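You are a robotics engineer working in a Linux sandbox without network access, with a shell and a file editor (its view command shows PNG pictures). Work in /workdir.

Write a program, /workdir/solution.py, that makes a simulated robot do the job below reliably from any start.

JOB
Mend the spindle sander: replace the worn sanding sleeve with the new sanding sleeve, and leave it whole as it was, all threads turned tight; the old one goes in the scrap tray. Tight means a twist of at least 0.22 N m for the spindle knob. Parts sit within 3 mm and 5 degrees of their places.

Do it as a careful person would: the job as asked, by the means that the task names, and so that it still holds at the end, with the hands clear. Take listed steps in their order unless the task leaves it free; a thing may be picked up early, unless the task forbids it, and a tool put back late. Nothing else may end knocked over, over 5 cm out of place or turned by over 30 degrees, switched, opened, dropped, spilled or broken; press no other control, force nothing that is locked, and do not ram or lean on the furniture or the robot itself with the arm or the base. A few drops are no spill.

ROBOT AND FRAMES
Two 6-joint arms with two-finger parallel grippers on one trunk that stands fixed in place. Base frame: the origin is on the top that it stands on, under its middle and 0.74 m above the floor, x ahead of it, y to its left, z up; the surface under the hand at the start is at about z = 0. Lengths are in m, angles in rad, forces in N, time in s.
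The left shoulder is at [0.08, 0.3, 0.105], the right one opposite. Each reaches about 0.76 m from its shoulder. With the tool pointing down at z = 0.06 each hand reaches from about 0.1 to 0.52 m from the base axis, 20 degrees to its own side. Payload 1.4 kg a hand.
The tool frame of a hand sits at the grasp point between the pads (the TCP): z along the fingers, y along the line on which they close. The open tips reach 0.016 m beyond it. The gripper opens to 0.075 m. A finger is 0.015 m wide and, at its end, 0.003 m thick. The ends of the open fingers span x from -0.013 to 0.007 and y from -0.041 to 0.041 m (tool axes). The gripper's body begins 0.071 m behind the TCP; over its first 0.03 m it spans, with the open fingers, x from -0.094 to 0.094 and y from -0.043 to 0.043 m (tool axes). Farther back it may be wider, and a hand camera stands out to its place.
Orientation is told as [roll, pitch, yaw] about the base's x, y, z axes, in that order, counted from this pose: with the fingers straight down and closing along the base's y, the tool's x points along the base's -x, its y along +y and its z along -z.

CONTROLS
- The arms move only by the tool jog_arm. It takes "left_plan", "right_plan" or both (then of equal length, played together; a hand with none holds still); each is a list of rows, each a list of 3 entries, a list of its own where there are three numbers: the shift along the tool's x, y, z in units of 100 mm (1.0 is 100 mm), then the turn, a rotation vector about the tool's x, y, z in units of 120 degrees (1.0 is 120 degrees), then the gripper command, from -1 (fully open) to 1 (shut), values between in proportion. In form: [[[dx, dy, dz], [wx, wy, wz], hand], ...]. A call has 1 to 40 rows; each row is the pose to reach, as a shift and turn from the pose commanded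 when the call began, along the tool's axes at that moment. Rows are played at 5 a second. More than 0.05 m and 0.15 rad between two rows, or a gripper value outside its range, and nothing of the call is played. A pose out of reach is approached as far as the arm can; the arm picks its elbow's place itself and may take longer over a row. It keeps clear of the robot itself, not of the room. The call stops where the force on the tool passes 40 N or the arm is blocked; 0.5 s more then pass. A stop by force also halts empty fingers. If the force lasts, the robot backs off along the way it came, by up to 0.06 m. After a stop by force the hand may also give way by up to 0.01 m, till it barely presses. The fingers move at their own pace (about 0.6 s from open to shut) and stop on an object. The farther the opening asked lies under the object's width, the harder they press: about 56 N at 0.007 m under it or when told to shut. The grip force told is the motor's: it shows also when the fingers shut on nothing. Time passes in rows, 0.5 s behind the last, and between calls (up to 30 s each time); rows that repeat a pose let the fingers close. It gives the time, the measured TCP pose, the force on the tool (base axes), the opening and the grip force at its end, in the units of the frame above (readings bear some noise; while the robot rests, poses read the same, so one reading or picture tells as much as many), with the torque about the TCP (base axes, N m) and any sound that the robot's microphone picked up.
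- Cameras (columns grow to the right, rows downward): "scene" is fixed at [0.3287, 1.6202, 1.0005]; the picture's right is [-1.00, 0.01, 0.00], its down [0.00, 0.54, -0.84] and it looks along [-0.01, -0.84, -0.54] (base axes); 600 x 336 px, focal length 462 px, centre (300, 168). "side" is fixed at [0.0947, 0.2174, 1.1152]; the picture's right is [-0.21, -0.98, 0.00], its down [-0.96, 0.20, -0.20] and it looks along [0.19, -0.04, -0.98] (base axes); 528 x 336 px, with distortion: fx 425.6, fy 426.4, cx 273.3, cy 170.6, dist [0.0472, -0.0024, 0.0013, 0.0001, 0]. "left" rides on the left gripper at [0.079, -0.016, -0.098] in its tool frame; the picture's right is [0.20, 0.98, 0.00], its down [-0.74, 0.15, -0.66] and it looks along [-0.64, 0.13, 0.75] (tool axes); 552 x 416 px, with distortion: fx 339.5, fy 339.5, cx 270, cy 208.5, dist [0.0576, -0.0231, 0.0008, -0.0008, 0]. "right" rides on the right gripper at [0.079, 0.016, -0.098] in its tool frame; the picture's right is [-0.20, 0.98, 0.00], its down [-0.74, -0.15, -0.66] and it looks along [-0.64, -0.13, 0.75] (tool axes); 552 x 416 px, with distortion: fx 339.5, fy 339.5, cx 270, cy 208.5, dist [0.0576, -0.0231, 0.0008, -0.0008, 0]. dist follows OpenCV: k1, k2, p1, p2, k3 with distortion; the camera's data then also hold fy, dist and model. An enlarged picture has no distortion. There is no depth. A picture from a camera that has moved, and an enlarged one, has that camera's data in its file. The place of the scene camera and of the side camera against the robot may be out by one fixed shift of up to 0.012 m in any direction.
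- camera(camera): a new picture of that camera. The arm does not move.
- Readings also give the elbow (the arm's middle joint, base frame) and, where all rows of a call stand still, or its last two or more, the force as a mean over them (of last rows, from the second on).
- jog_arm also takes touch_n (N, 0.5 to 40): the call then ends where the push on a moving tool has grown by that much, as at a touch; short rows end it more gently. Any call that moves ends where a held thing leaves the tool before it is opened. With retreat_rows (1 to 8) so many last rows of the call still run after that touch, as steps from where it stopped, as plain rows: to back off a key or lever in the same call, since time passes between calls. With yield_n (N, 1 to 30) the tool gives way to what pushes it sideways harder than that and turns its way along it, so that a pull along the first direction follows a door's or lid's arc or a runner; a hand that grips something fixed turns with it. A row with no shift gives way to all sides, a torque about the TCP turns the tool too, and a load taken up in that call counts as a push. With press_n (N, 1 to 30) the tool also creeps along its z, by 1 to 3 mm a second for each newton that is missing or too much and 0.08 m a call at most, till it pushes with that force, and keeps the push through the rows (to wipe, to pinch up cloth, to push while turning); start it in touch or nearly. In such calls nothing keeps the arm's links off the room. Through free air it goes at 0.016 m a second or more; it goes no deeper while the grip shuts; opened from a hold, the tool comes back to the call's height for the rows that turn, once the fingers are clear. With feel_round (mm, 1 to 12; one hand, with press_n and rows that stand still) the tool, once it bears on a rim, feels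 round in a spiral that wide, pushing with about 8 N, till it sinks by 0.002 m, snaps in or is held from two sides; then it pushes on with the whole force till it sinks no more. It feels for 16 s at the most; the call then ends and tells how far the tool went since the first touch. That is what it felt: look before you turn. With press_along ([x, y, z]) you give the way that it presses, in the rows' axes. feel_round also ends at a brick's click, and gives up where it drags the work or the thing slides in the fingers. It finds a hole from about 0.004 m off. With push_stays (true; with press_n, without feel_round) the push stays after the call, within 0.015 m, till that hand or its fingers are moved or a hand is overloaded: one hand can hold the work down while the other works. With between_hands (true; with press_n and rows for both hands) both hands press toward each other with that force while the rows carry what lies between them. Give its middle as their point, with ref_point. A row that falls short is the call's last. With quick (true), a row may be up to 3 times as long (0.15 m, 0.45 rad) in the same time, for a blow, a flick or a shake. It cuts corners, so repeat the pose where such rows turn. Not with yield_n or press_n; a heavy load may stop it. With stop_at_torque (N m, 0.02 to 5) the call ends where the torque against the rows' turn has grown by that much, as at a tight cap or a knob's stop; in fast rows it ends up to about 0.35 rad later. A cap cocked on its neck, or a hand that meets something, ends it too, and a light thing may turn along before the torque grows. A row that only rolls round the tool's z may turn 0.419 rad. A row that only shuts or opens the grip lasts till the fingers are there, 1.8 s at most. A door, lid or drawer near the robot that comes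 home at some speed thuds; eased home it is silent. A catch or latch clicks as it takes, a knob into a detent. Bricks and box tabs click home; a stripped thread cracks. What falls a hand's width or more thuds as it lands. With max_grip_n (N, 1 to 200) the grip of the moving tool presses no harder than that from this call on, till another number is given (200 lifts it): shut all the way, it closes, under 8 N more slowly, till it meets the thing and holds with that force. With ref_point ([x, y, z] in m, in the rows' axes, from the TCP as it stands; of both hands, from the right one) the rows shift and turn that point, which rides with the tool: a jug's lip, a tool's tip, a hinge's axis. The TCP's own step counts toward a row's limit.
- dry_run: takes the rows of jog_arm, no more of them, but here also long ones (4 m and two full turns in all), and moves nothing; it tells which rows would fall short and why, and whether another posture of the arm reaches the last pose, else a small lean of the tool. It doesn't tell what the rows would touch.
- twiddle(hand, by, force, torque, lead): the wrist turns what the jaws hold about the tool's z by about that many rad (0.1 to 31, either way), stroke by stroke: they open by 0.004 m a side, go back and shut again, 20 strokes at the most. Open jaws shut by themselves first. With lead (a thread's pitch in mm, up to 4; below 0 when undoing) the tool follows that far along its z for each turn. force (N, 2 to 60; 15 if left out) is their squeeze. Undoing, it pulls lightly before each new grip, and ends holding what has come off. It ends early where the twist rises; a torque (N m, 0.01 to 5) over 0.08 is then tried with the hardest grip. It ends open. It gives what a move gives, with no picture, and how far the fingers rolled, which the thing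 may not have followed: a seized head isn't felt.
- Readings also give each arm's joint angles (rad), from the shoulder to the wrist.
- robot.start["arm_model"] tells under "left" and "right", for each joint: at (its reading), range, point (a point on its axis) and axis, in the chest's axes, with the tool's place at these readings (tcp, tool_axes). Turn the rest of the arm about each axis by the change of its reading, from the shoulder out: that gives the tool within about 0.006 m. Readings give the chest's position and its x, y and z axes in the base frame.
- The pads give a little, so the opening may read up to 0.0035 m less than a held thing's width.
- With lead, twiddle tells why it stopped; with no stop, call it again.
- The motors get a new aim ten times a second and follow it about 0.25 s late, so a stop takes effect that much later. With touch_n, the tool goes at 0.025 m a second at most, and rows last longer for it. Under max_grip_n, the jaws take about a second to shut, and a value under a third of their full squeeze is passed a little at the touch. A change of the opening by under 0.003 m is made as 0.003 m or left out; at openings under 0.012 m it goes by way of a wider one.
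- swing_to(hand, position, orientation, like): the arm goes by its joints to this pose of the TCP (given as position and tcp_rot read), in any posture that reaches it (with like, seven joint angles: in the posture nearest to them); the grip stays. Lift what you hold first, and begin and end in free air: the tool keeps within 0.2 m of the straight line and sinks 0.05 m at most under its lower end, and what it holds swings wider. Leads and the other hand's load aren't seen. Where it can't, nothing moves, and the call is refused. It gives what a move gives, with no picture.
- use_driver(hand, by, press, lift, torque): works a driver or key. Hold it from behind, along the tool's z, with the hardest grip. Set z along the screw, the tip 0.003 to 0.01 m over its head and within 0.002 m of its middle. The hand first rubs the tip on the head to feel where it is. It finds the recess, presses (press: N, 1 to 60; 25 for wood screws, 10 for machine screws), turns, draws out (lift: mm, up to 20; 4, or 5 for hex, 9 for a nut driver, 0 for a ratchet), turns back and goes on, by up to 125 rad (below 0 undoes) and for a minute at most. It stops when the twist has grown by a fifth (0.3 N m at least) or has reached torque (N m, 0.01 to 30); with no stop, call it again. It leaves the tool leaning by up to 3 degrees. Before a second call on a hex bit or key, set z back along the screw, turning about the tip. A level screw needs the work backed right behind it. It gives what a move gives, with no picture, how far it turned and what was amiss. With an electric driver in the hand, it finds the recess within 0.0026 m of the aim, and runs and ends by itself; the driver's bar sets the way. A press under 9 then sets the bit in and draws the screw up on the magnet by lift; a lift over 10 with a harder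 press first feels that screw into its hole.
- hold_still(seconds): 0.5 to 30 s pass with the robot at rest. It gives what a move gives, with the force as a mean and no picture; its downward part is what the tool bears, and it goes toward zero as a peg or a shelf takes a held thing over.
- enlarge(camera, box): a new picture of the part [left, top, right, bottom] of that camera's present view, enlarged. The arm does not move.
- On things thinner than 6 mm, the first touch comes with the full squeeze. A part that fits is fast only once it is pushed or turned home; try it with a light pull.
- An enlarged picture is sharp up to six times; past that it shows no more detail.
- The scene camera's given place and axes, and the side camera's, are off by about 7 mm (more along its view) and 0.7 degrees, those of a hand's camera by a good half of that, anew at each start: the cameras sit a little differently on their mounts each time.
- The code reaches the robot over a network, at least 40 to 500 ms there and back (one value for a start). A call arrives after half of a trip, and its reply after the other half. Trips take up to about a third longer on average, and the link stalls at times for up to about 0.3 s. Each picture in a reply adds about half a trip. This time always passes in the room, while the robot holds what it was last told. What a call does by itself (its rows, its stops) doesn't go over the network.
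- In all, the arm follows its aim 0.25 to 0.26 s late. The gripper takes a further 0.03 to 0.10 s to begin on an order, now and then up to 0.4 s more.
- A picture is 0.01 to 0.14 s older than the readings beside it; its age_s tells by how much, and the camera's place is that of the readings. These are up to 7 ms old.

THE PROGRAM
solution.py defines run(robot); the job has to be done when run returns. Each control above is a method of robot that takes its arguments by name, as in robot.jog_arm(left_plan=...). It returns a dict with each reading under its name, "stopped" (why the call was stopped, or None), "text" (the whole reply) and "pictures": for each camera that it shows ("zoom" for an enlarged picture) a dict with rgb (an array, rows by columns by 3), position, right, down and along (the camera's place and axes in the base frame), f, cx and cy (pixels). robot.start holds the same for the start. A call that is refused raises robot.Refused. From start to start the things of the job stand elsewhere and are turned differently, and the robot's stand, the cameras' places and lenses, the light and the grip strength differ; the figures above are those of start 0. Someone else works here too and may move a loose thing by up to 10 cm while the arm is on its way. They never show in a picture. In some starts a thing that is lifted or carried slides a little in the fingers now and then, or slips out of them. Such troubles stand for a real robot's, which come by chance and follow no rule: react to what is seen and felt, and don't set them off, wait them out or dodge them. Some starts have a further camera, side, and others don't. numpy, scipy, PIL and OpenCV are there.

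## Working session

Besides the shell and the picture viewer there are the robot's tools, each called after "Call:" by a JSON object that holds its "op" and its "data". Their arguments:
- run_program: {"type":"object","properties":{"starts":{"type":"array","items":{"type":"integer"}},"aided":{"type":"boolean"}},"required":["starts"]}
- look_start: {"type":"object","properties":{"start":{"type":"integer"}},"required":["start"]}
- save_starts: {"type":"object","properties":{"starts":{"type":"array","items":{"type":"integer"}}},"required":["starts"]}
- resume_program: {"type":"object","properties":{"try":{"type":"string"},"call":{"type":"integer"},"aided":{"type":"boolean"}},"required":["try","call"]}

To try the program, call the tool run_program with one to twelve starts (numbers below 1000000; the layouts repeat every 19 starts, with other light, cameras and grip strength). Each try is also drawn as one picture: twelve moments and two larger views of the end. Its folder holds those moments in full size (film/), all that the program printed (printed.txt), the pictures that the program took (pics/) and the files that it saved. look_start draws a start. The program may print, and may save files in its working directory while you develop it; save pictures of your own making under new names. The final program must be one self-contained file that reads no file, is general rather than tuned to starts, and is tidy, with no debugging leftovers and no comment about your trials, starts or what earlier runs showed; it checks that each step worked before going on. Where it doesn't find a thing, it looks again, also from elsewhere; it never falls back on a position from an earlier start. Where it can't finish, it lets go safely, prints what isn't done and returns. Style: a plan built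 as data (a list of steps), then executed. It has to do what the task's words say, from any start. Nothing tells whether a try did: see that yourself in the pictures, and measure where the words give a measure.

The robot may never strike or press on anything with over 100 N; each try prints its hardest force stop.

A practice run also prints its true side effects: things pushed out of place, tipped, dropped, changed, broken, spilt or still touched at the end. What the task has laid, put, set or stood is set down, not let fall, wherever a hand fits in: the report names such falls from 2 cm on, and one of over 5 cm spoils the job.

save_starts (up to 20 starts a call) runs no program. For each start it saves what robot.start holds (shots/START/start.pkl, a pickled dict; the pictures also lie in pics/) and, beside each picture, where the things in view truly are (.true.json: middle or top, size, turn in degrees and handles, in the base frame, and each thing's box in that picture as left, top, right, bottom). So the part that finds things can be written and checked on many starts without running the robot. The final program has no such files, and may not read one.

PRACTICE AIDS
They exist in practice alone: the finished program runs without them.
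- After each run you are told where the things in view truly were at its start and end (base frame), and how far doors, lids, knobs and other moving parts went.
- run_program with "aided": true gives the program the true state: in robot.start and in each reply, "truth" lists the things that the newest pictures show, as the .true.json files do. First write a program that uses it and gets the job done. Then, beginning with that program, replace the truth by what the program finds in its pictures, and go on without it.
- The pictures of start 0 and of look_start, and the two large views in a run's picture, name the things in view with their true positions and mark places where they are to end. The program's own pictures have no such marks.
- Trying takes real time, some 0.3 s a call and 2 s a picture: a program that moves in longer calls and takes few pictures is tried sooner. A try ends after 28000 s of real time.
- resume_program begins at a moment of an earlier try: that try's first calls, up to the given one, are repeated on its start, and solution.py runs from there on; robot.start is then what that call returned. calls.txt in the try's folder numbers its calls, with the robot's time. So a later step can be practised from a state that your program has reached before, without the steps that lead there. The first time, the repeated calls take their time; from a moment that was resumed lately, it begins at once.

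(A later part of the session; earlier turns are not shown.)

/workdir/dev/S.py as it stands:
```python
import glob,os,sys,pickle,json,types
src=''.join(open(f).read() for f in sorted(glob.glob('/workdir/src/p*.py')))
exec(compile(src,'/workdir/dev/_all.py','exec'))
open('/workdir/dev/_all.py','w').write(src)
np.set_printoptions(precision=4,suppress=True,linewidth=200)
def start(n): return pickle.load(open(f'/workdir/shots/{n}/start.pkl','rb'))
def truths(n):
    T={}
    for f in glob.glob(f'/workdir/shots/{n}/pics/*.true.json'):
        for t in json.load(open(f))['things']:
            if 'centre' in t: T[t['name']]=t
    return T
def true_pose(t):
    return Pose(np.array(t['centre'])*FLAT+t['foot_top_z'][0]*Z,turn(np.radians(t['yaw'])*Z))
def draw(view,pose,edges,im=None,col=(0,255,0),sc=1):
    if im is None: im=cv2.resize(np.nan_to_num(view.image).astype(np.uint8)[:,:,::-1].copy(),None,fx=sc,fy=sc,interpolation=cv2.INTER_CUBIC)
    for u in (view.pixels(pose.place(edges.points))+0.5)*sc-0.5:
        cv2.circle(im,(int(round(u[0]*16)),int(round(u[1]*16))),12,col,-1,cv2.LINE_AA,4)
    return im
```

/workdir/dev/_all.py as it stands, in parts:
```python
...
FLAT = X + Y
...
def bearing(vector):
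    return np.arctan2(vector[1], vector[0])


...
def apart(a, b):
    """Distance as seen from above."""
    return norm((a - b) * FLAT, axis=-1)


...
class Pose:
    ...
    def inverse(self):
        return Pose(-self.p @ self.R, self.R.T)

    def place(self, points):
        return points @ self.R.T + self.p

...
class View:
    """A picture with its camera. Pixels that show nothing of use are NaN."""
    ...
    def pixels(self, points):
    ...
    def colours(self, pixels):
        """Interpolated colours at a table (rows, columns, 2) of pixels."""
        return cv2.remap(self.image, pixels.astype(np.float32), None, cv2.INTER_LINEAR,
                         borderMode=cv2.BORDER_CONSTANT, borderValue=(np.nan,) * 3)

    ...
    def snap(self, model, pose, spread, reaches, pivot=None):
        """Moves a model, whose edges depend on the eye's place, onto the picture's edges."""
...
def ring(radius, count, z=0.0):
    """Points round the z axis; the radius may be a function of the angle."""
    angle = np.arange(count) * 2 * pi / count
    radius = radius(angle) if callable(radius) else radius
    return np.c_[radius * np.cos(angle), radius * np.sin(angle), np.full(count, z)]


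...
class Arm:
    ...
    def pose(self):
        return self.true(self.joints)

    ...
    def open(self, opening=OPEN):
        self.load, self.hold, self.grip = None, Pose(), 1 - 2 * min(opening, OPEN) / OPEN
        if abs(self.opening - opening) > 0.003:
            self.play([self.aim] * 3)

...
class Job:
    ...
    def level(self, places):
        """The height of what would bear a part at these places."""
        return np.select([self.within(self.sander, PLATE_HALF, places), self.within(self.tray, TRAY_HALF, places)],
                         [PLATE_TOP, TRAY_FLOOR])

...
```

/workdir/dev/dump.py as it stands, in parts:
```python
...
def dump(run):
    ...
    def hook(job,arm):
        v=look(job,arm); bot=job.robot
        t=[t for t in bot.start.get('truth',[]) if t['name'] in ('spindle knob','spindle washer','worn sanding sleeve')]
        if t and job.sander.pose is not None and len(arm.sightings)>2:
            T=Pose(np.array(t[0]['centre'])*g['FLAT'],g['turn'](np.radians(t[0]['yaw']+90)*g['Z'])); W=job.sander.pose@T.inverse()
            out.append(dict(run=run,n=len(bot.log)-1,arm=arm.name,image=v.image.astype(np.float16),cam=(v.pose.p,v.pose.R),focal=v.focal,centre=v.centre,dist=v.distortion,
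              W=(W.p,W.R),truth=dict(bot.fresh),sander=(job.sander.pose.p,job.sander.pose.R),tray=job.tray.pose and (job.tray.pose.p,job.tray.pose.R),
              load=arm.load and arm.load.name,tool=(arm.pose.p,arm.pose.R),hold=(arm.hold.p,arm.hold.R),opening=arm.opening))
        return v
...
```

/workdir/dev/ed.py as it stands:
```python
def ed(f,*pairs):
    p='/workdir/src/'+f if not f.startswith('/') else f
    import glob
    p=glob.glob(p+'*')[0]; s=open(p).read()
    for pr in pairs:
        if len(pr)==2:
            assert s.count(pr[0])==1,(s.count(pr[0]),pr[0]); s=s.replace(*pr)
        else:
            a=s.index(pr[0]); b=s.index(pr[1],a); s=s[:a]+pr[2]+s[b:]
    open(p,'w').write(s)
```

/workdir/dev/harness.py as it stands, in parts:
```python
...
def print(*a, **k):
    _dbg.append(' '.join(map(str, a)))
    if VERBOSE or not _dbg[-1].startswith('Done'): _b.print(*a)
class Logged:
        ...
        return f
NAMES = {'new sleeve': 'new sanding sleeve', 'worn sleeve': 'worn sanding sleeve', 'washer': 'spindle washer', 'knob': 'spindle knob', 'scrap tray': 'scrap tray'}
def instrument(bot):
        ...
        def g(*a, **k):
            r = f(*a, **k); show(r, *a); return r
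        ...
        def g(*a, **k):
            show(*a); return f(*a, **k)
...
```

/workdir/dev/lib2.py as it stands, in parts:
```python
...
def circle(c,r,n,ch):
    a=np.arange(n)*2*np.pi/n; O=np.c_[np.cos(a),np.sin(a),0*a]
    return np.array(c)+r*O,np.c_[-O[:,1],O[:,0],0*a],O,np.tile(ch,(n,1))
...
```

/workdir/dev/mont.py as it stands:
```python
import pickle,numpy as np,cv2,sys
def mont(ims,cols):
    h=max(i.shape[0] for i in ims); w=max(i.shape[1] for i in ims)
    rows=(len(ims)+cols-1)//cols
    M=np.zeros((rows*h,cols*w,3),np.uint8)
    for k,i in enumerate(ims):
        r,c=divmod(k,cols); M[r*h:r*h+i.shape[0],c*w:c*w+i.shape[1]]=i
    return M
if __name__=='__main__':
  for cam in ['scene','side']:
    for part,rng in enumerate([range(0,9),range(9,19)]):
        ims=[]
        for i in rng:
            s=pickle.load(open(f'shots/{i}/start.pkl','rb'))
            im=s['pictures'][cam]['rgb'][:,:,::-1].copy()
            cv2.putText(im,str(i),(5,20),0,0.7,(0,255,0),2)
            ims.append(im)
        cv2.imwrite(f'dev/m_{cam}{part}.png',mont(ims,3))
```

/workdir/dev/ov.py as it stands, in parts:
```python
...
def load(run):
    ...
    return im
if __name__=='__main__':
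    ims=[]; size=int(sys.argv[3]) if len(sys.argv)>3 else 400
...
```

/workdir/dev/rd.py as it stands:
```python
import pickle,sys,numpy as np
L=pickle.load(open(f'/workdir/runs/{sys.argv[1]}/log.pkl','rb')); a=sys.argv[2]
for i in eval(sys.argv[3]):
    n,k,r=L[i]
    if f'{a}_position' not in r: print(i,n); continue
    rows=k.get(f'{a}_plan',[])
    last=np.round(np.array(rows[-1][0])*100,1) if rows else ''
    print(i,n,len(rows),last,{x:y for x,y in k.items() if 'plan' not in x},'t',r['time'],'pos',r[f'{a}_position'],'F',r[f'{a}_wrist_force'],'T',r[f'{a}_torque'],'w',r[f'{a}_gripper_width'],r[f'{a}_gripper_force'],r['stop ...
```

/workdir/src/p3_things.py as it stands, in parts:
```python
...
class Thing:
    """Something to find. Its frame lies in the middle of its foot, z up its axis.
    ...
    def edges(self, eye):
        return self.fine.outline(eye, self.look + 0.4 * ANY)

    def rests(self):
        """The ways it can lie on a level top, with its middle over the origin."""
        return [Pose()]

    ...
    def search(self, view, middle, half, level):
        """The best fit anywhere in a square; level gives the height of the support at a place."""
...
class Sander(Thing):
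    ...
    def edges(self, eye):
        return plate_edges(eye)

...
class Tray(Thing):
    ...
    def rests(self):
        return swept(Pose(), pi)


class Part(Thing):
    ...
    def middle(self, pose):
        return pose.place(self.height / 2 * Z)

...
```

```bash
cd /workdir/dev; python rd.py 022_start14 right "range(283,297)" | cut -c1-210; python rd.py 022_start15 right "list(range(279,287))+list(range(305,314))" | cut -c1-210; grep -c . ../runs/022_start15/printed.txt; grep -h SOUND ../runs/022*/printed.txt | sort | uniq -c; python - <<'E'
import pickle
L=pickle.load(open('/workdir/runs/022_start2/log.pkl','rb'))
for i in range(33,50):
    if L[i][0]=='dry_run': print(i,L[i][2]['text'][:250])
E
```

```text
283 jog_arm 1 [ 0.3 -1.4  1.3] {} t 471.9 pos [0.3011, -0.1306, 0.1194] F [0.9, 0.8, 1.0] T [0.03, 0.01, -0.04] w 0.0728 0.1 
284 jog_arm 4 [ 1.5 -1.8 75. ] {} t 473.4 pos [0.3012, -0.1331, 0.0467] F [-1.9, -1.1, 0.7] T [-0.01, 0.03, -0.03] w 0.0728 0.1 
285 jog_arm 3 [-0.8 -0.3  8. ] {} t 474.8 pos [0.3033, -0.1319, 0.038] F [-4.2, -2.3, -1.3] T [0.01, 0.03, -0.06] w 0.0728 0.0 
286 jog_arm 3 [ 0.6 -0.3  8. ] {} t 476.1 pos [0.3038, -0.1313, 0.0304] F [0.7, 1.4, 2.4] T [0.07, 0.01, -0.01] w 0.0726 0.0 
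287 jog_arm 1 [ 0.9 -0.3  2.7] {} t 477.0 pos [0.3034, -0.1308, 0.0304] F [0.8, -0.4, 3.6] T [0.07, 0.1, 0.0] w 0.0726 0.0 
288 jog_arm 1 [ 0.9 -0.7  2.7] {} t 477.9 pos [0.3037, -0.1314, 0.0302] F [1.2, 2.1, 4.7] T [0.01, 0.1, 0.01] w 0.0726 0.0 
289 camera
290 jog_arm 1 [ 1.6  0.2 -0. ] {} t 479.2 pos [0.3035, -0.1313, 0.0303] F [0.2, 0.5, 4.7] T [-0.09, 0.03, 0.03] w 0.0726 0.0 
291 jog_arm 3 [0. 0. 0.] {'max_grip_n': 20} t 481.9 pos [0.3034, -0.131, 0.0303] F [1.1, 1.1, 5.2] T [-0.06, 0.06, 0.01] w 0.0448 19.7 
292 jog_arm 4 [ -0.3   0.3 -14. ] {} t 483.4 pos [0.301, -0.1335, 0.0354] F [-1.1, 0.3, -1.8] T [0.0, -0.01, 0.02] w 0.0446 19.5 
293 jog_arm 6 [ -1.3   1.6 -66.1] {} t 485.5 pos [0.301, -0.1346, 0.0895] F [2.2, 1.6, 0.1] T [0.02, 0.02, -0.02] w 0.0207 0.0 stopped in row 5 (right hand): the held thing left the tool; the commanded pose is 
294 jog_arm 0  {} t 486.8 pos [0.3008, -0.1343, 0.0894] F [0.6, 0.3, -0.7] T [0.02, 0.02, -0.02] w 0.0 38.1 
295 jog_arm 3 [ -0.5   0.8 -31. ] {} t 488.1 pos [0.3006, -0.1352, 0.1184] F [0.1, 0.1, -2.2] T [-0.01, 0.02, -0.03] w 0.0 37.9 
296 jog_arm 3 [0. 0. 0.] {} t 490.0 pos [0.2999, -0.135, 0.1206] F [-1.0, 0.7, -0.4] T [0.03, -0.01, 0.05] w 0.075 0.1 
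279 camera
280 jog_arm 1 [ 0.1  0.7 -0. ] {} t 472.7 pos [0.3039, -0.1388, 0.0304] F [1.8, 1.5, 5.2] T [-0.16, 0.01, 0.03] w 0.0726 0.0 
281 jog_arm 3 [0. 0. 0.] {'max_grip_n': 20} t 476.2 pos [0.3044, -0.1386, 0.0302] F [1.0, -0.2, 4.2] T [-0.1, 0.0, 0.03] w 0.0448 17.7 
282 jog_arm 4 [  0.2  -0.1 -14. ] {} t 477.7 pos [0.3028, -0.1398, 0.0348] F [-0.9, -0.2, -2.5] T [0.02, -0.01, 0.0] w 0.0448 16.9 
283 jog_arm 6 [  1.1  -0.2 -65.3] {} t 479.7 pos [0.3031, -0.1398, 0.0984] F [-0.2, 0.0, -2.2] T [0.01, -0.02, -0.02] w 0.0448 17.2 
284 jog_arm 5 [-22.  101.7  -1.1] {} t 482.4 pos [0.272, -0.0396, 0.1022] F [0.5, 0.2, 1.3] T [0.0, -0.02, 0.06] w 0.0239 0.0 stopped in row 5 (right hand): the held thing left the tool; the commanded pose is n
285 jog_arm 0  {} t 483.9 pos [0.2723, -0.0395, 0.1022] F [-0.1, 0.4, -0.1] T [-0.03, 0.01, -0.01] w 0.0 0.0 
286 jog_arm 2 [  0.2  -0.  -19.1] {} t 485.1 pos [0.2728, -0.0413, 0.1206] F [-3.7, -4.9, -2.6] T [0.03, 0.0, -0.03] w 0.0 0.1 
305 jog_arm 3 [-0.2  0.1  8. ] {} t 504.4 pos [0.3004, -0.0783, 0.0311] F [0.2, 0.0, 0.5] T [0.01, -0.01, -0.02] w 0.075 0.1 
306 jog_arm 1 [ 0.2 -0.4  3.7] {} t 505.3 pos [0.3002, -0.0785, 0.0305] F [2.0, 0.5, 4.1] T [-0.17, 0.01, 0.01] w 0.075 0.0 
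307 camera
308 jog_arm 1 [ 0.1  0.6 -0. ] {} t 506.6 pos [0.3003, -0.0786, 0.0306] F [0.8, 0.9, 3.3] T [-0.19, 0.03, -0.02] w 0.075 0.0 
309 jog_arm 3 [0. 0. 0.] {'max_grip_n': 20} t 510.1 pos [0.2991, -0.0798, 0.0302] F [-0.6, 0.6, 2.9] T [-0.13, 0.03, 0.01] w 0.046 16.5 
310 jog_arm 4 [  0.1  -0.2 -14. ] {} t 511.6 pos [0.2995, -0.0803, 0.0366] F [-1.2, -1.2, -1.1] T [0.0, 0.0, -0.02] w 0.046 16.7 
311 jog_arm 6 [  0.6  -0.9 -64. ] {} t 514.0 pos [0.3003, -0.0808, 0.0841] F [4.2, 4.1, 0.3] T [0.0, 0.04, -0.05] w 0.0253 0.0 stopped in row 5 (right hand): the held thing left the tool; the commanded pose is 
312 jog_arm 4 [  0.3  -0.6 -36.4] {} t 515.6 pos [0.2983, -0.0807, 0.1196] F [-5.1, -3.7, -2.8] T [0.02, -0.02, 0.04] w 0.0 28.2 
313 jog_arm 3 [0. 0. 0.] {} t 517.3 pos [0.2993, -0.0802, 0.1212] F [0.4, 0.1, -0.5] T [0.01, -0.02, 0.01] w 0.0749 0.1 
163
36 every row is in reach
39 every row is in reach
42 every row is in reach
45 every row is in reach
48 every row is in reach
```

```bash
cd /workdir; grep -E " hold |closed .* on (washer|worn|new)" runs/022_start{3,4,5,6,14,15,18}/printed.txt | sed 's/runs.022_//; s/printed.txt: *//; s/ at \[[^]]*\]//; s/ z \[.*//' | cut -c1-150
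```

```text
start3/[144] hold [ 0.5 -0.  21.9] knob share 0.74 n 27 tilt 0.1 err [-0.2 -1.1 -1.7] truetilt 0
start3/[171] closed right on washer 0.0451
start3/[175] hold [-0.2 -0.  12.3] washer share 0.88 n 61 tilt 0.0 err [-0.3 -0.4 -0.8] truetilt 0
start3/[205] closed left on worn sleeve 0.0428
start3/[211] hold [-1.9  0.1 31.2] worn sleeve share 0.80 n 67 tilt 0.2 err [-0.1  2.3 -1.6] truetilt 0
start3/[263] closed right on new sleeve 0.0426
start3/[268] hold [-0.3 -0.  34.1] new sleeve share 0.75 n 63 tilt 0.4 err [ 0.4 -0.1 -0.4] truetilt 0
start3/[302] closed right on washer 0.0449
start3/[307] hold [ 1.   0.1 15.5] washer share 0.66 n 48 tilt 0.9 err [-1.  -0.4  0.2] truetilt 0
start3/[344] hold [-0.5  0.4 20.3] knob share 0.63 n 23 tilt 0.9 err [-0.3 -1.  -1.4] truetilt 0
start4/[145] hold [ 0.1 -0.1 23. ] knob share 0.78 n 27 tilt 1.2 err [-1.2  0.2 -0. ] truetilt 2
start4/[172] closed left on washer 0.0462
start4/[176] hold [-0.  -0.1 10.8] washer share 0.93 n 64 tilt 0.3 err [-0.3 -0.3  0.2] truetilt 1
start4/[205] closed left on worn sleeve 0.0427
start4/[211] hold [-0.8  0.  33.5] worn sleeve share 0.78 n 67 tilt 0.3 err [-4.4  0.7  0.8] truetilt 3
start4/[241] closed left on new sleeve 0.0424
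start4/[248] hold [-0.7 -0.  31.3] new sleeve share 0.74 n 63 tilt 0.6 err [ 0.1 -0.5 -0.1] truetilt 0
start5/[145] hold [ 0.3 -0.1 22.2] knob share 0.70 n 26 tilt 0.4 err [-0.1 -1.  -0.4] truetilt 1
start5/[172] closed right on washer 0.0461
start5/[176] hold [-0.   0.  11.3] washer share 0.86 n 59 tilt 0.3 err [ 0.   0.3 -0.3] truetilt 0
start5/[207] closed left on worn sleeve 0.0426
start5/[213] hold [ 0.4 -0.1 31.6] worn sleeve share 0.81 n 68 tilt 3.1 err [-7.8  4.6 -2.8] truetilt 3
start5/[244] closed right on new sleeve 0.0416
start5/[250] hold [-0.3 -0.1 34. ] new sleeve share 0.73 n 61 tilt 0.3 err [-0.2 -0.2 -0.2] truetilt 0
start5/[284] closed right on washer 0.0461
start5/[290] hold [ 2.8  0.  15.7] washer share 0.68 n 52 tilt 0.4 err [-0.4 -0.7  0.3] truetilt 0
start5/[327] hold [-0.1  0.5 21.4] knob share 0.58 n 21 tilt 0.6 err [-0.3 -0.7 -1.6] truetilt 0
start6/[153] hold [ 1.3 -0.1 22.2] knob share 0.80 n 28 tilt 0.2 err [-1.3 -0.5 -0.3] truetilt 0
start6/[180] closed right on washer 0.045
start6/[184] hold [-1.   0.  12.6] washer share 0.88 n 61 tilt 0.2 err [-2.2 -1.1 -0.8] truetilt 0
start14/[149] hold [-0.9 -0.  20.9] knob share 0.70 n 27 tilt 0.2 err [-0.5 -1.3 -0.7] truetilt 0
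start14/[177] closed right on washer 0.045
start14/[181] hold [-0.1 -0.  10. ] washer share 0.93 n 62 tilt 0.1 err [-0.6 -0.1 -0.3] truetilt 0
start14/[211] closed left on worn sleeve 0.0428
start14/[217] hold [-1.2  0.2 32.9] worn sleeve share 0.79 n 67 tilt 0.3 err [-1.7  0.5 -1.1] truetilt 0
start14/[249] closed right on new sleeve 0.0418
start14/[255] hold [-1.3 -0.2 39.6] new sleeve share 0.76 n 65 tilt 0.7 err [ 0.4 -0.5 -0.7] truetilt 1
start14/[291] closed right on washer 0.0448
start15/[145] hold [ 1.1 -0.  20.7] knob share 0.85 n 30 tilt 0.1 err [-1.  -0.8 -0.7] truetilt 0
start15/[172] closed right on washer 0.045
start15/[176] hold [-1.2  0.  12. ] washer share 0.90 n 62 tilt 0.3 err [-0.4 -0.2 -0.3] truetilt 0
start15/[206] closed left on worn sleeve 0.0429
start15/[212] hold [-0.   0.1 32.6] worn sleeve share 0.79 n 66 tilt 0.5 err [-1.2  2.7 -2.3] truetilt 1
start15/[244] closed right on new sleeve 0.0428
start15/[249] hold [ 0.2 -0.1 32.8] new sleeve share 0.80 n 67 tilt 0.3 err [ 0.3  0.3 -0.4] truetilt 0
start15/[281] closed right on washer 0.0448
start15/[309] closed right on washer 0.046
start18/[144] hold [ 1.4  0.  20.2] knob share 0.75 n 28 tilt 0.3 err [-1.1 -1.1 -0.6] truetilt 0
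start18/[171] closed right on washer 0.0452
start18/[175] hold [-0.4  0.  11.1] washer share 0.91 n 63 tilt 0.4 err [-1.4 -1.4 -1.7] truetilt 0
start18/[205] closed left on worn sleeve 0.0428
start18/[211] hold [-1.6  0.2 31.3] worn sleeve share 0.76 n 64 tilt 0.3 err [-0.5  3.6 -1.5] truetilt 1
start18/[243] closed right on new sleeve 0.0424
start18/[248] hold [-0.2  0.  33.3] new sleeve share 0.74 n 62 tilt 0.3 err [ 0.2  0.1 -0.7] truetilt 0
start18/[283] closed right on washer 0.0448
start18/[289] hold [ 0.8  0.  16. ] washer share 0.90 n 66 tilt 0.3 err [-0.5 -0.2  0.1] truetilt 1
start18/[326] hold [-1.7  0.4 21.7] knob share 0.57 n 21 tilt 0.5 err [ 0.6 -0.8 -0.7] truetilt 0
```

```bash
cd /workdir/dev; cat > D.py <<'E'
from S import *
from mont import mont
NAMES={'new':'new sanding sleeve','worn':'worn sanding sleeve','washer':'spindle washer','knob':'spindle knob'}
class R0:
    Refused=RuntimeError; start=start(1)
JOB=Job(R0)
def samples(pat='*'):
    for f in sorted(glob.glob(f'/workdir/dev/data/{pat}.pkl')):
        for d in pickle.load(open(f,'rb')): yield d
def view_of(d):
    v=View.__new__(View); v.image=d['image'].astype(np.float32); v.pose=Pose(*d['cam']); v.focal=d['focal']; v.centre=d['centre']; v.distortion=d['dist']; v.size=np.array(v.image.shape[1::-1])
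    if hasattr(v,'prepare'): v.prepare()
    return v
def job_of(d):
    JOB.sander.pose=Pose(*d['sander']); JOB.tray.pose=d['tray'] and Pose(*d['tray']); return JOB
def middle_of(d,key):
    t=d['truth'].get(NAMES[key]); return None if not t else Pose(*d['W']).place(np.array(t['centre']))
def crop_at(v,p,half=0.05,size=225,gamma=0.7,edges=None):
    c=v.pixels(p); h=half*v.focal[0]/norm(p-v.pose.p); sc=size/2/h; M=np.array([[sc,0,size/2-sc*c[0]],[0,sc,size/2-sc*c[1]]])
    im=cv2.warpAffine((255*(np.nan_to_num(v.image)/255)**gamma).astype(np.uint8)[:,:,::-1].copy(),M,(size,size),flags=cv2.INTER_CUBIC)
    if edges is not None:
        for q in v.pixels(edges)@M[:,:2].T+M[:,2]: cv2.circle(im,(int(q[0]*16),int(q[1]*16)),14,(0,255,0),-1,cv2.LINE_AA,4)
    return im
def label(im,t): cv2.putText(im,t,(3,12),0,0.42,(0,255,255),1); return im
E
python - <<'E'
from D import *
want={('022_start0',183):'knob',('022_start0',187):'knob',('022_start0',193):'knob',('022_start1',158):'knob',('022_start12',166):'knob',('022_start12',170):'knob',('022_start7',202):'knob',('022_start15',294):'washer',('022_start14',299):'washer'}
ims=[]
for d in samples():
    k=want.get((d['run'],d['n']))
    if not k and d['run'] in('022_start4','022_start6') and 190<d['n']<305:
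        m=middle_of(d,'washer')
        if m is not None and m[2]<0.02 and sum(1 for i in ims)<24 and d['n']%2: k='washer'
    if k:
        m=middle_of(d,k)
        if m is not None: ims.append(label(crop_at(view_of(d),m),f"{d['run'][9:]} {d['n']}"))
cv2.imwrite('v.png',mont(ims,8))
E
```

```text
(no output)
```

View /workdir/dev/v.png

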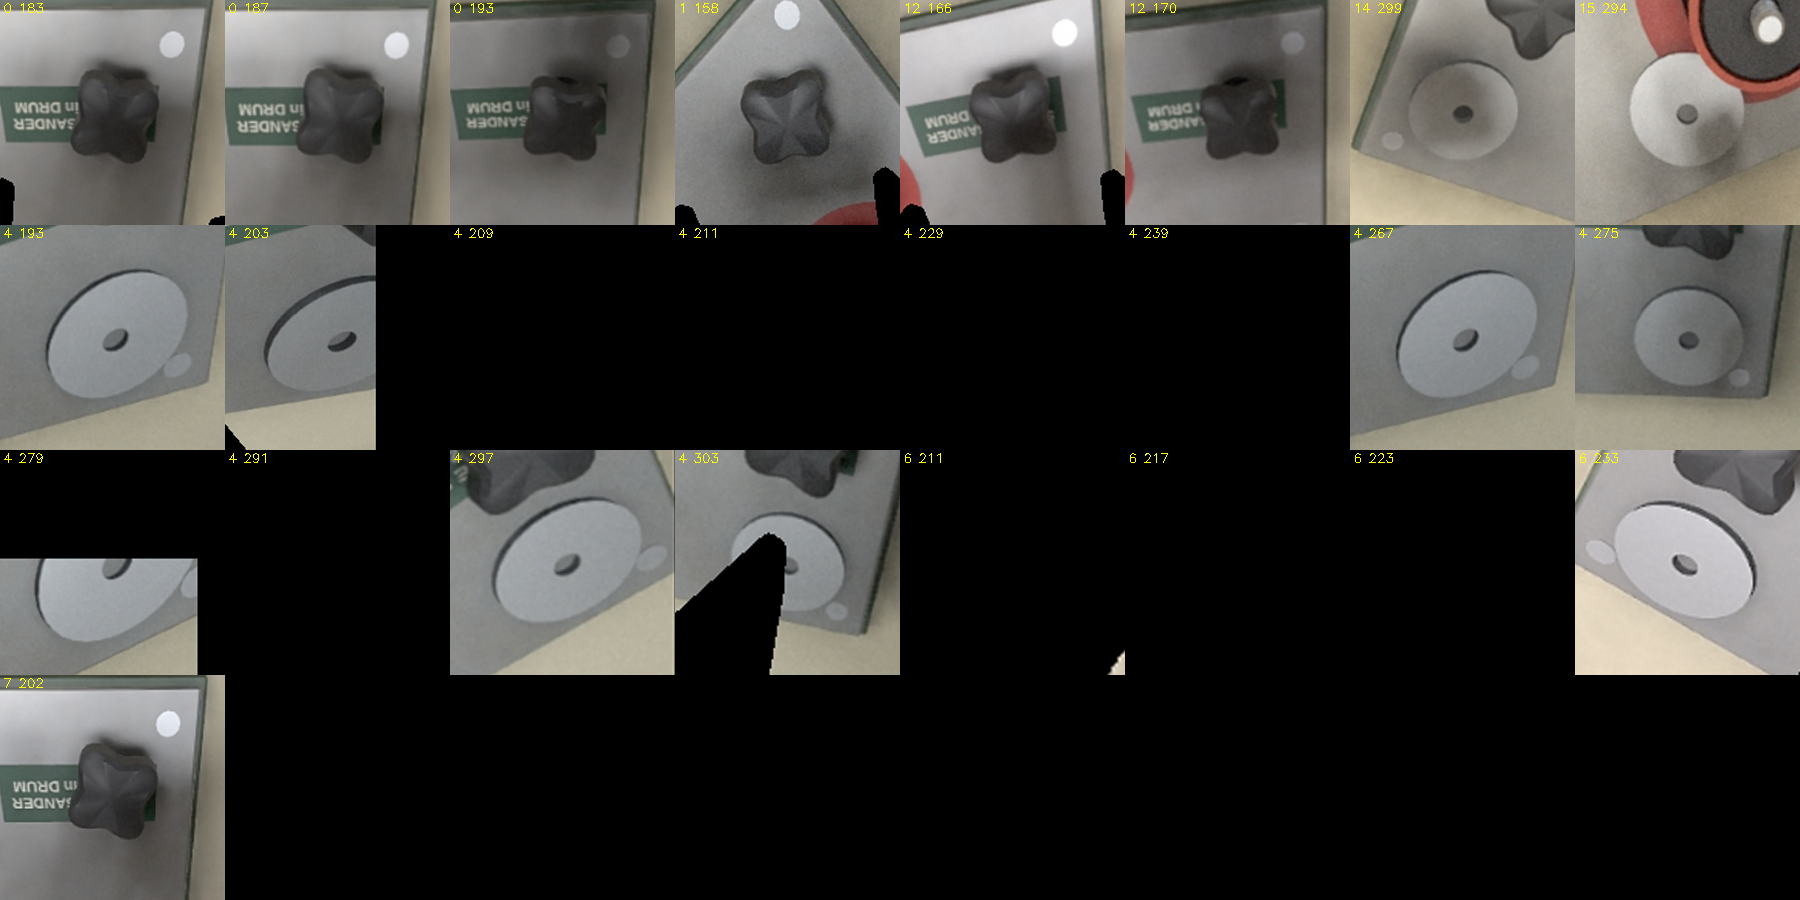

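```bash
cd /workdir/dev; python - <<'E'
from D import *
seen=set()
for d in samples():
    if d['run'] in seen or d['n']<100: continue
    seen.add(d['run'])
    im=d['image'].astype(np.float32); g=im.mean(-1); b=cv2.GaussianBlur(np.nan_to_num(g),(0,0),1.0)
    gx=cv2.Sobel(b,cv2.CV_32F,1,0)/8; lv=cv2.GaussianBlur(np.nan_to_num(g),(0,0),4); ok=np.isfinite(cv2.blur(g,(9,9)))|True
    hp=g-cv2.GaussianBlur(g,(0,0),1.5)
    out=[]
    for lo,hi in((10,40),(40,80),(80,130),(130,230)):
        m=(lv>lo)&(lv<hi)&np.isfinite(hp); out.append(f'{np.median(abs(hp[m]))*1.48:.2f}/{np.median(abs(gx[m]))*1.48:.2f}' if m.sum()>500 else '-')
    print(d['run'],d['arm'],out)
E
cat > t_det.py <<'E'
from D import *
import time
def cases(pat,keys):
    for d in samples(pat):
        v=None
        for key in keys:
            m=middle_of(d,key); th=getattr(JOB,key)
            if m is None or d['load']==th.name: continue
            t=d['truth'][NAMES[key]]
            v=v or view_of(d); j=job_of(d)
            if apart(m,j.spindle)<0.01 or norm(m-v.pose.p)>0.36: continue
            c=v.colours(v.pixels(m+ring(th.radius,16))[None])[0]
            if np.isfinite(c[:,0]).mean()<0.7: continue
            yield d,v,j,key,th,m,t
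if __name__=='__main__':
    keys=sys.argv[1].split(','); half=float(sys.argv[2]); res={k:[] for k in keys}; ims=[]; t0=time.time(); rng=np.random.default_rng(0)
    for d,v,j,key,th,m,t in cases(sys.argv[3] if len(sys.argv)>3 else '*',keys):
        th.upset=bool(os.environ.get('UPSET')); fits=[]; f0=Thing.fit
        def rec(*a,**k): r=f0(*a,**k); fits.append(r); return r
        Thing.fit=rec
        f=j.search(th,v,m+rng.uniform(-1,1,3)*half/2,half); Thing.fit=f0
        e=apart(th.middle(f.pose),m) if f.pose else 1
        tilt=np.degrees(np.arccos(np.clip(f.pose.R[2,2],-1,1))) if f.pose else 0
        ok=e<0.008 and abs(tilt-t['tilt'])<15 or (th.reversible and e<0.008 and abs(180-tilt-t['tilt'])<15)
        false=max([x.share for x in fits if apart(th.middle(x.pose),m)>0.012]+[0])
        res[key].append((ok,f.share,e,false))
        if (not ok or f.share<float(os.environ.get('LOW',0.55))) and len(ims)<32:
            ims.append(label(crop_at(v,m,0.05,edges=f.pose.place(th.edges(f.pose.inverse().place(v.pose.p)).points) if f.pose else None),f"{d['run'][1:3]}_{d['run'][9:]} {d['n']} {key} {f.share:.2f} {e*1e3:.0f}"))
    for k,r in res.items():
        r=np.array(r); ok=r[:,0]>0
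        print(k,len(r),'ok',ok.sum(),'share pct',np.percentile(r[ok,1],[0,5,20,50]).round(2),'err',(np.percentile(r[ok,2],[50,90,100])*1e3).round(1),'false',np.percentile(r[:,3],[50,90,97,100]).round(2))
    print('time',round(time.time()-t0))
    if ims: cv2.imwrite('v.png',mont(ims,8))
E
python t_det.py knob,washer,new,worn 0.1
```

```text
022_start0 left ['1.02/0.52', '1.42/0.79', '1.21/1.20', '0.71/0.39']
022_start1 right ['2.03/0.72', '2.56/1.00', '2.06/0.79', '1.74/0.56']
022_start12 right ['1.14/0.44', '1.49/0.78', '1.53/0.92', '0.96/0.45']
022_start14 right ['1.42/0.59', '2.05/1.23', '1.68/0.75', '1.26/0.50']
022_start15 right ['2.12/0.78', '2.88/1.44', '2.91/1.30', '2.17/0.76']
022_start18 right ['1.87/0.77', '2.63/1.16', '2.34/0.95', '1.77/0.60']
022_start2 right ['1.45/0.42', '4.11/1.64', '1.39/0.64', '1.06/0.48']
022_start3 right ['1.23/0.52', '1.80/0.95', '1.41/0.77', '0.99/0.41']
022_start4 left ['1.84/0.75', '2.02/0.88', '1.45/0.58', '1.31/0.41']
022_start5 right ['1.70/0.56', '2.09/1.10', '1.74/0.89', '1.31/0.48']
022_start6 right ['1.37/0.52', '2.06/1.22', '1.63/0.85', '1.16/0.51']
022_start7 left ['1.16/0.55', '1.47/0.79', '1.30/1.12', '0.82/0.41']
knob 45 ok 40 share pct [0.33 0.35 0.43 0.77] err [1.2 6.4 7.9] false [0.19 0.36 0.39 0.44]
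washer 51 ok 4 share pct [0.33 0.4  0.6  0.79] err [0.7 3.2 4.3] false [0.19 0.31 0.65 0.74]
new 43 ok 43 share pct [0.34 0.78 0.83 0.93] err [0.8 3.3 6.6] false [0.17 0.24 0.25 0.3 ]
worn 9 ok 6 share pct [0.85 0.86 0.9  0.95] err [4.3 6.8 7.7] false [0.18 0.21 0.21 0.22]
time 11
```

```bash
cd /workdir/dev; cp -r ../src ../dev/src_v1; python - <<'E'
from ed import ed
ed('p1',("from itertools import","from functools import cached_property\nfrom itertools import"))
ed('p2',
("    def find_edges(self",'''    @cached_property
    def ridges(self):
        """For eight directions, how clearly a sharp edge runs that way at each pixel, from 0 to 1."""
        dy, dx = np.nan_to_num(np.gradient(cv2.GaussianBlur(self.image, (5, 5), 1.0), axis=(0, 1)))
        slopes = [norm(dy * c - dx * s, axis=2) for c, s, _ in ring(1.0, 16)[:8].astype(np.float32)]
        noise = np.median(slopes[0][slopes[0] > 0])
        sharp = [slope - cv2.GaussianBlur(slope, (0, 0), 2.5) for slope in slopes]
        return [np.clip(sharp[i] / noise / K1 - K2, 0, 1) * np.clip(K3 - K4 * slopes[i - 4] / (slopes[i] + 1e-6), 0, 1)
                for i in range(8)]

    def edge_scores(self, edges, R, places, slack):
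        """How well sharp edges of the picture follow these edges, to so many pixels, for many places."""
        disc = cv2.getStructuringElement(cv2.MORPH_ELLIPSE, (2 * slack + 1,) * 2)
        maps = np.pad([np.where(np.isnan(self.image[..., 0]), np.nan, cv2.dilate(ridges, disc)) for ridges in self.ridges],
                      ((0, 0), (1, 1), (1, 1)), constant_values=np.nan)
        points = edges.points @ R.T + places[:, None]
        at = self.pixels(points)
        along = self.pixels(points + 1e-4 * edges.along @ R.T) - at
        column, row = np.clip(np.rint(at) + 1, 0, self.size + 1).astype(int).T
        found = maps[np.rint(bearing(along.T) * 8 / pi).astype(int) % 8, row, column]
        return np.nansum(found, 0) / np.maximum(np.isfinite(found).sum(0), 0.6 * len(found))

    def find_edges(self'''),
("Edges = namedtuple","K1, K2, K3, K4 = eval(__import__('os').environ.get('K', '1,0.3,2,4'))\nEdges = namedtuple"))
E
cat > t_sc.py <<'E'
from t_det import *
keys=sys.argv[1].split(','); res={k:[] for k in keys}; t0=time.time(); rng=np.random.default_rng(0); ims=[]
for d,v,j,key,th,m,t in cases('*',keys):
    step=0.004; span=np.arange(-0.06,0.0601,step); places=(m+rng.uniform(-1,1,3)*0.01)*FLAT+np.array(list(product(span,span,[0]))); places[:,2]=j.level(m[None])[0]
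    slack=int(round(0.6*step*v.focal[0]/norm(m-v.pose.p)))
    G=[]
    for rest in th.rests():
        e=th.edges((rest+m*FLAT+places[0,2]*Z).inverse().place(v.pose.p))
        s=v.edge_scores(e,rest.R,places+rest.p,slack)
        for _ in range(3):
            b=places[np.argmax(s)]; G.append((s.max(),rest+b)); s[apart(places,b)<0.015]=-1
    G.sort(key=lambda g:-g[0]); F=[]
    for s,p in G[:6]:
        span=np.arange(-0.004,0.0041,0.001); pl=p.p+np.array(list(product(span,span,[-0.002,0,0.002])))
        sc=v.edge_scores(th.edges(p.inverse().place(v.pose.p)),p.R,pl,1); p=Pose(pl[np.argmax(sc)],p.R)
        f=v.snap(th.edges,p,[0.002,0.002,0.002,0.01,0.01,0.15],(4,3,3))
        fs=v.edge_scores(th.edges(f.pose.inverse().place(v.pose.p)),f.pose.R,f.pose.p[None],1)[0]
        F.append((fs,f.share,apart(th.middle(f.pose),m),s,f.pose))
    b=max(F,key=lambda f:f[0]); fl=[f for f in F if f[2]>0.012] or [(0,0,0,0)]
    res[key].append((b[2]<0.008,b[0],b[1],b[2],max(f[0] for f in fl),max(f[1] for f in fl),F[0][2]<0.008))
    if (b[2]>0.008 or b[0]<0.6) and len(ims)<32: ims.append(label(crop_at(v,m,0.05,edges=b[4].place(th.edges(b[4].inverse().place(v.pose.p)).points)),f"{d['run'][9:]} {d['n']} {key} {b[0]:.2f} {b[1]:.2f} {b[2]*1e3:.0f}"))
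for k,r in res.items():
    r=np.array(r); ok=r[:,0]>0; P=lambda x,q:np.percentile(x,q).round(2)
    print(k,len(r),'ok',ok.sum(),'top1',r[:,6].sum(),'ridge',P(r[ok,1],[0,5,20,50]),'false',P(r[:,4],[50,90,100]),'| share',P(r[ok,2],[0,5,20,50]),'false',P(r[:,5],[50,90,100]),'err',P(r[ok,3]*1e3,[50,90,100]))
print('time',round(time.time()-t0))
if ims: cv2.imwrite('v.png',mont(ims,8))
E
python t_sc.py knob,washer,new,worn
```

```text
knob 45 ok 45 top1 45.0 ridge [0.64 0.68 0.74 0.81] false [0.38 0.46 0.5 ] | share [0.58 0.62 0.66 0.78] false [0.32 0.42 0.52] err [1.19 1.52 2.34]
washer 51 ok 50 top1 49.0 ridge [0.86 0.89 0.95 0.98] false [0.29 0.42 0.79] | share [0.72 0.75 0.79 0.82] false [0.24 0.36 0.64] err [0.43 1.17 1.97]
new 43 ok 42 top1 42.0 ridge [0.82 0.85 0.89 0.96] false [0.29 0.37 0.51] | share [0.56 0.8  0.85 0.93] false [0.19 0.27 0.34] err [0.84 3.1  6.46]
worn 9 ok 8 top1 8.0 ridge [0.87 0.88 0.93 0.96] false [0.28 0.35 0.38] | share [0.85 0.86 0.88 0.95] false [0.18 0.22 0.24] err [4.89 7.69 7.97]
time 21
```

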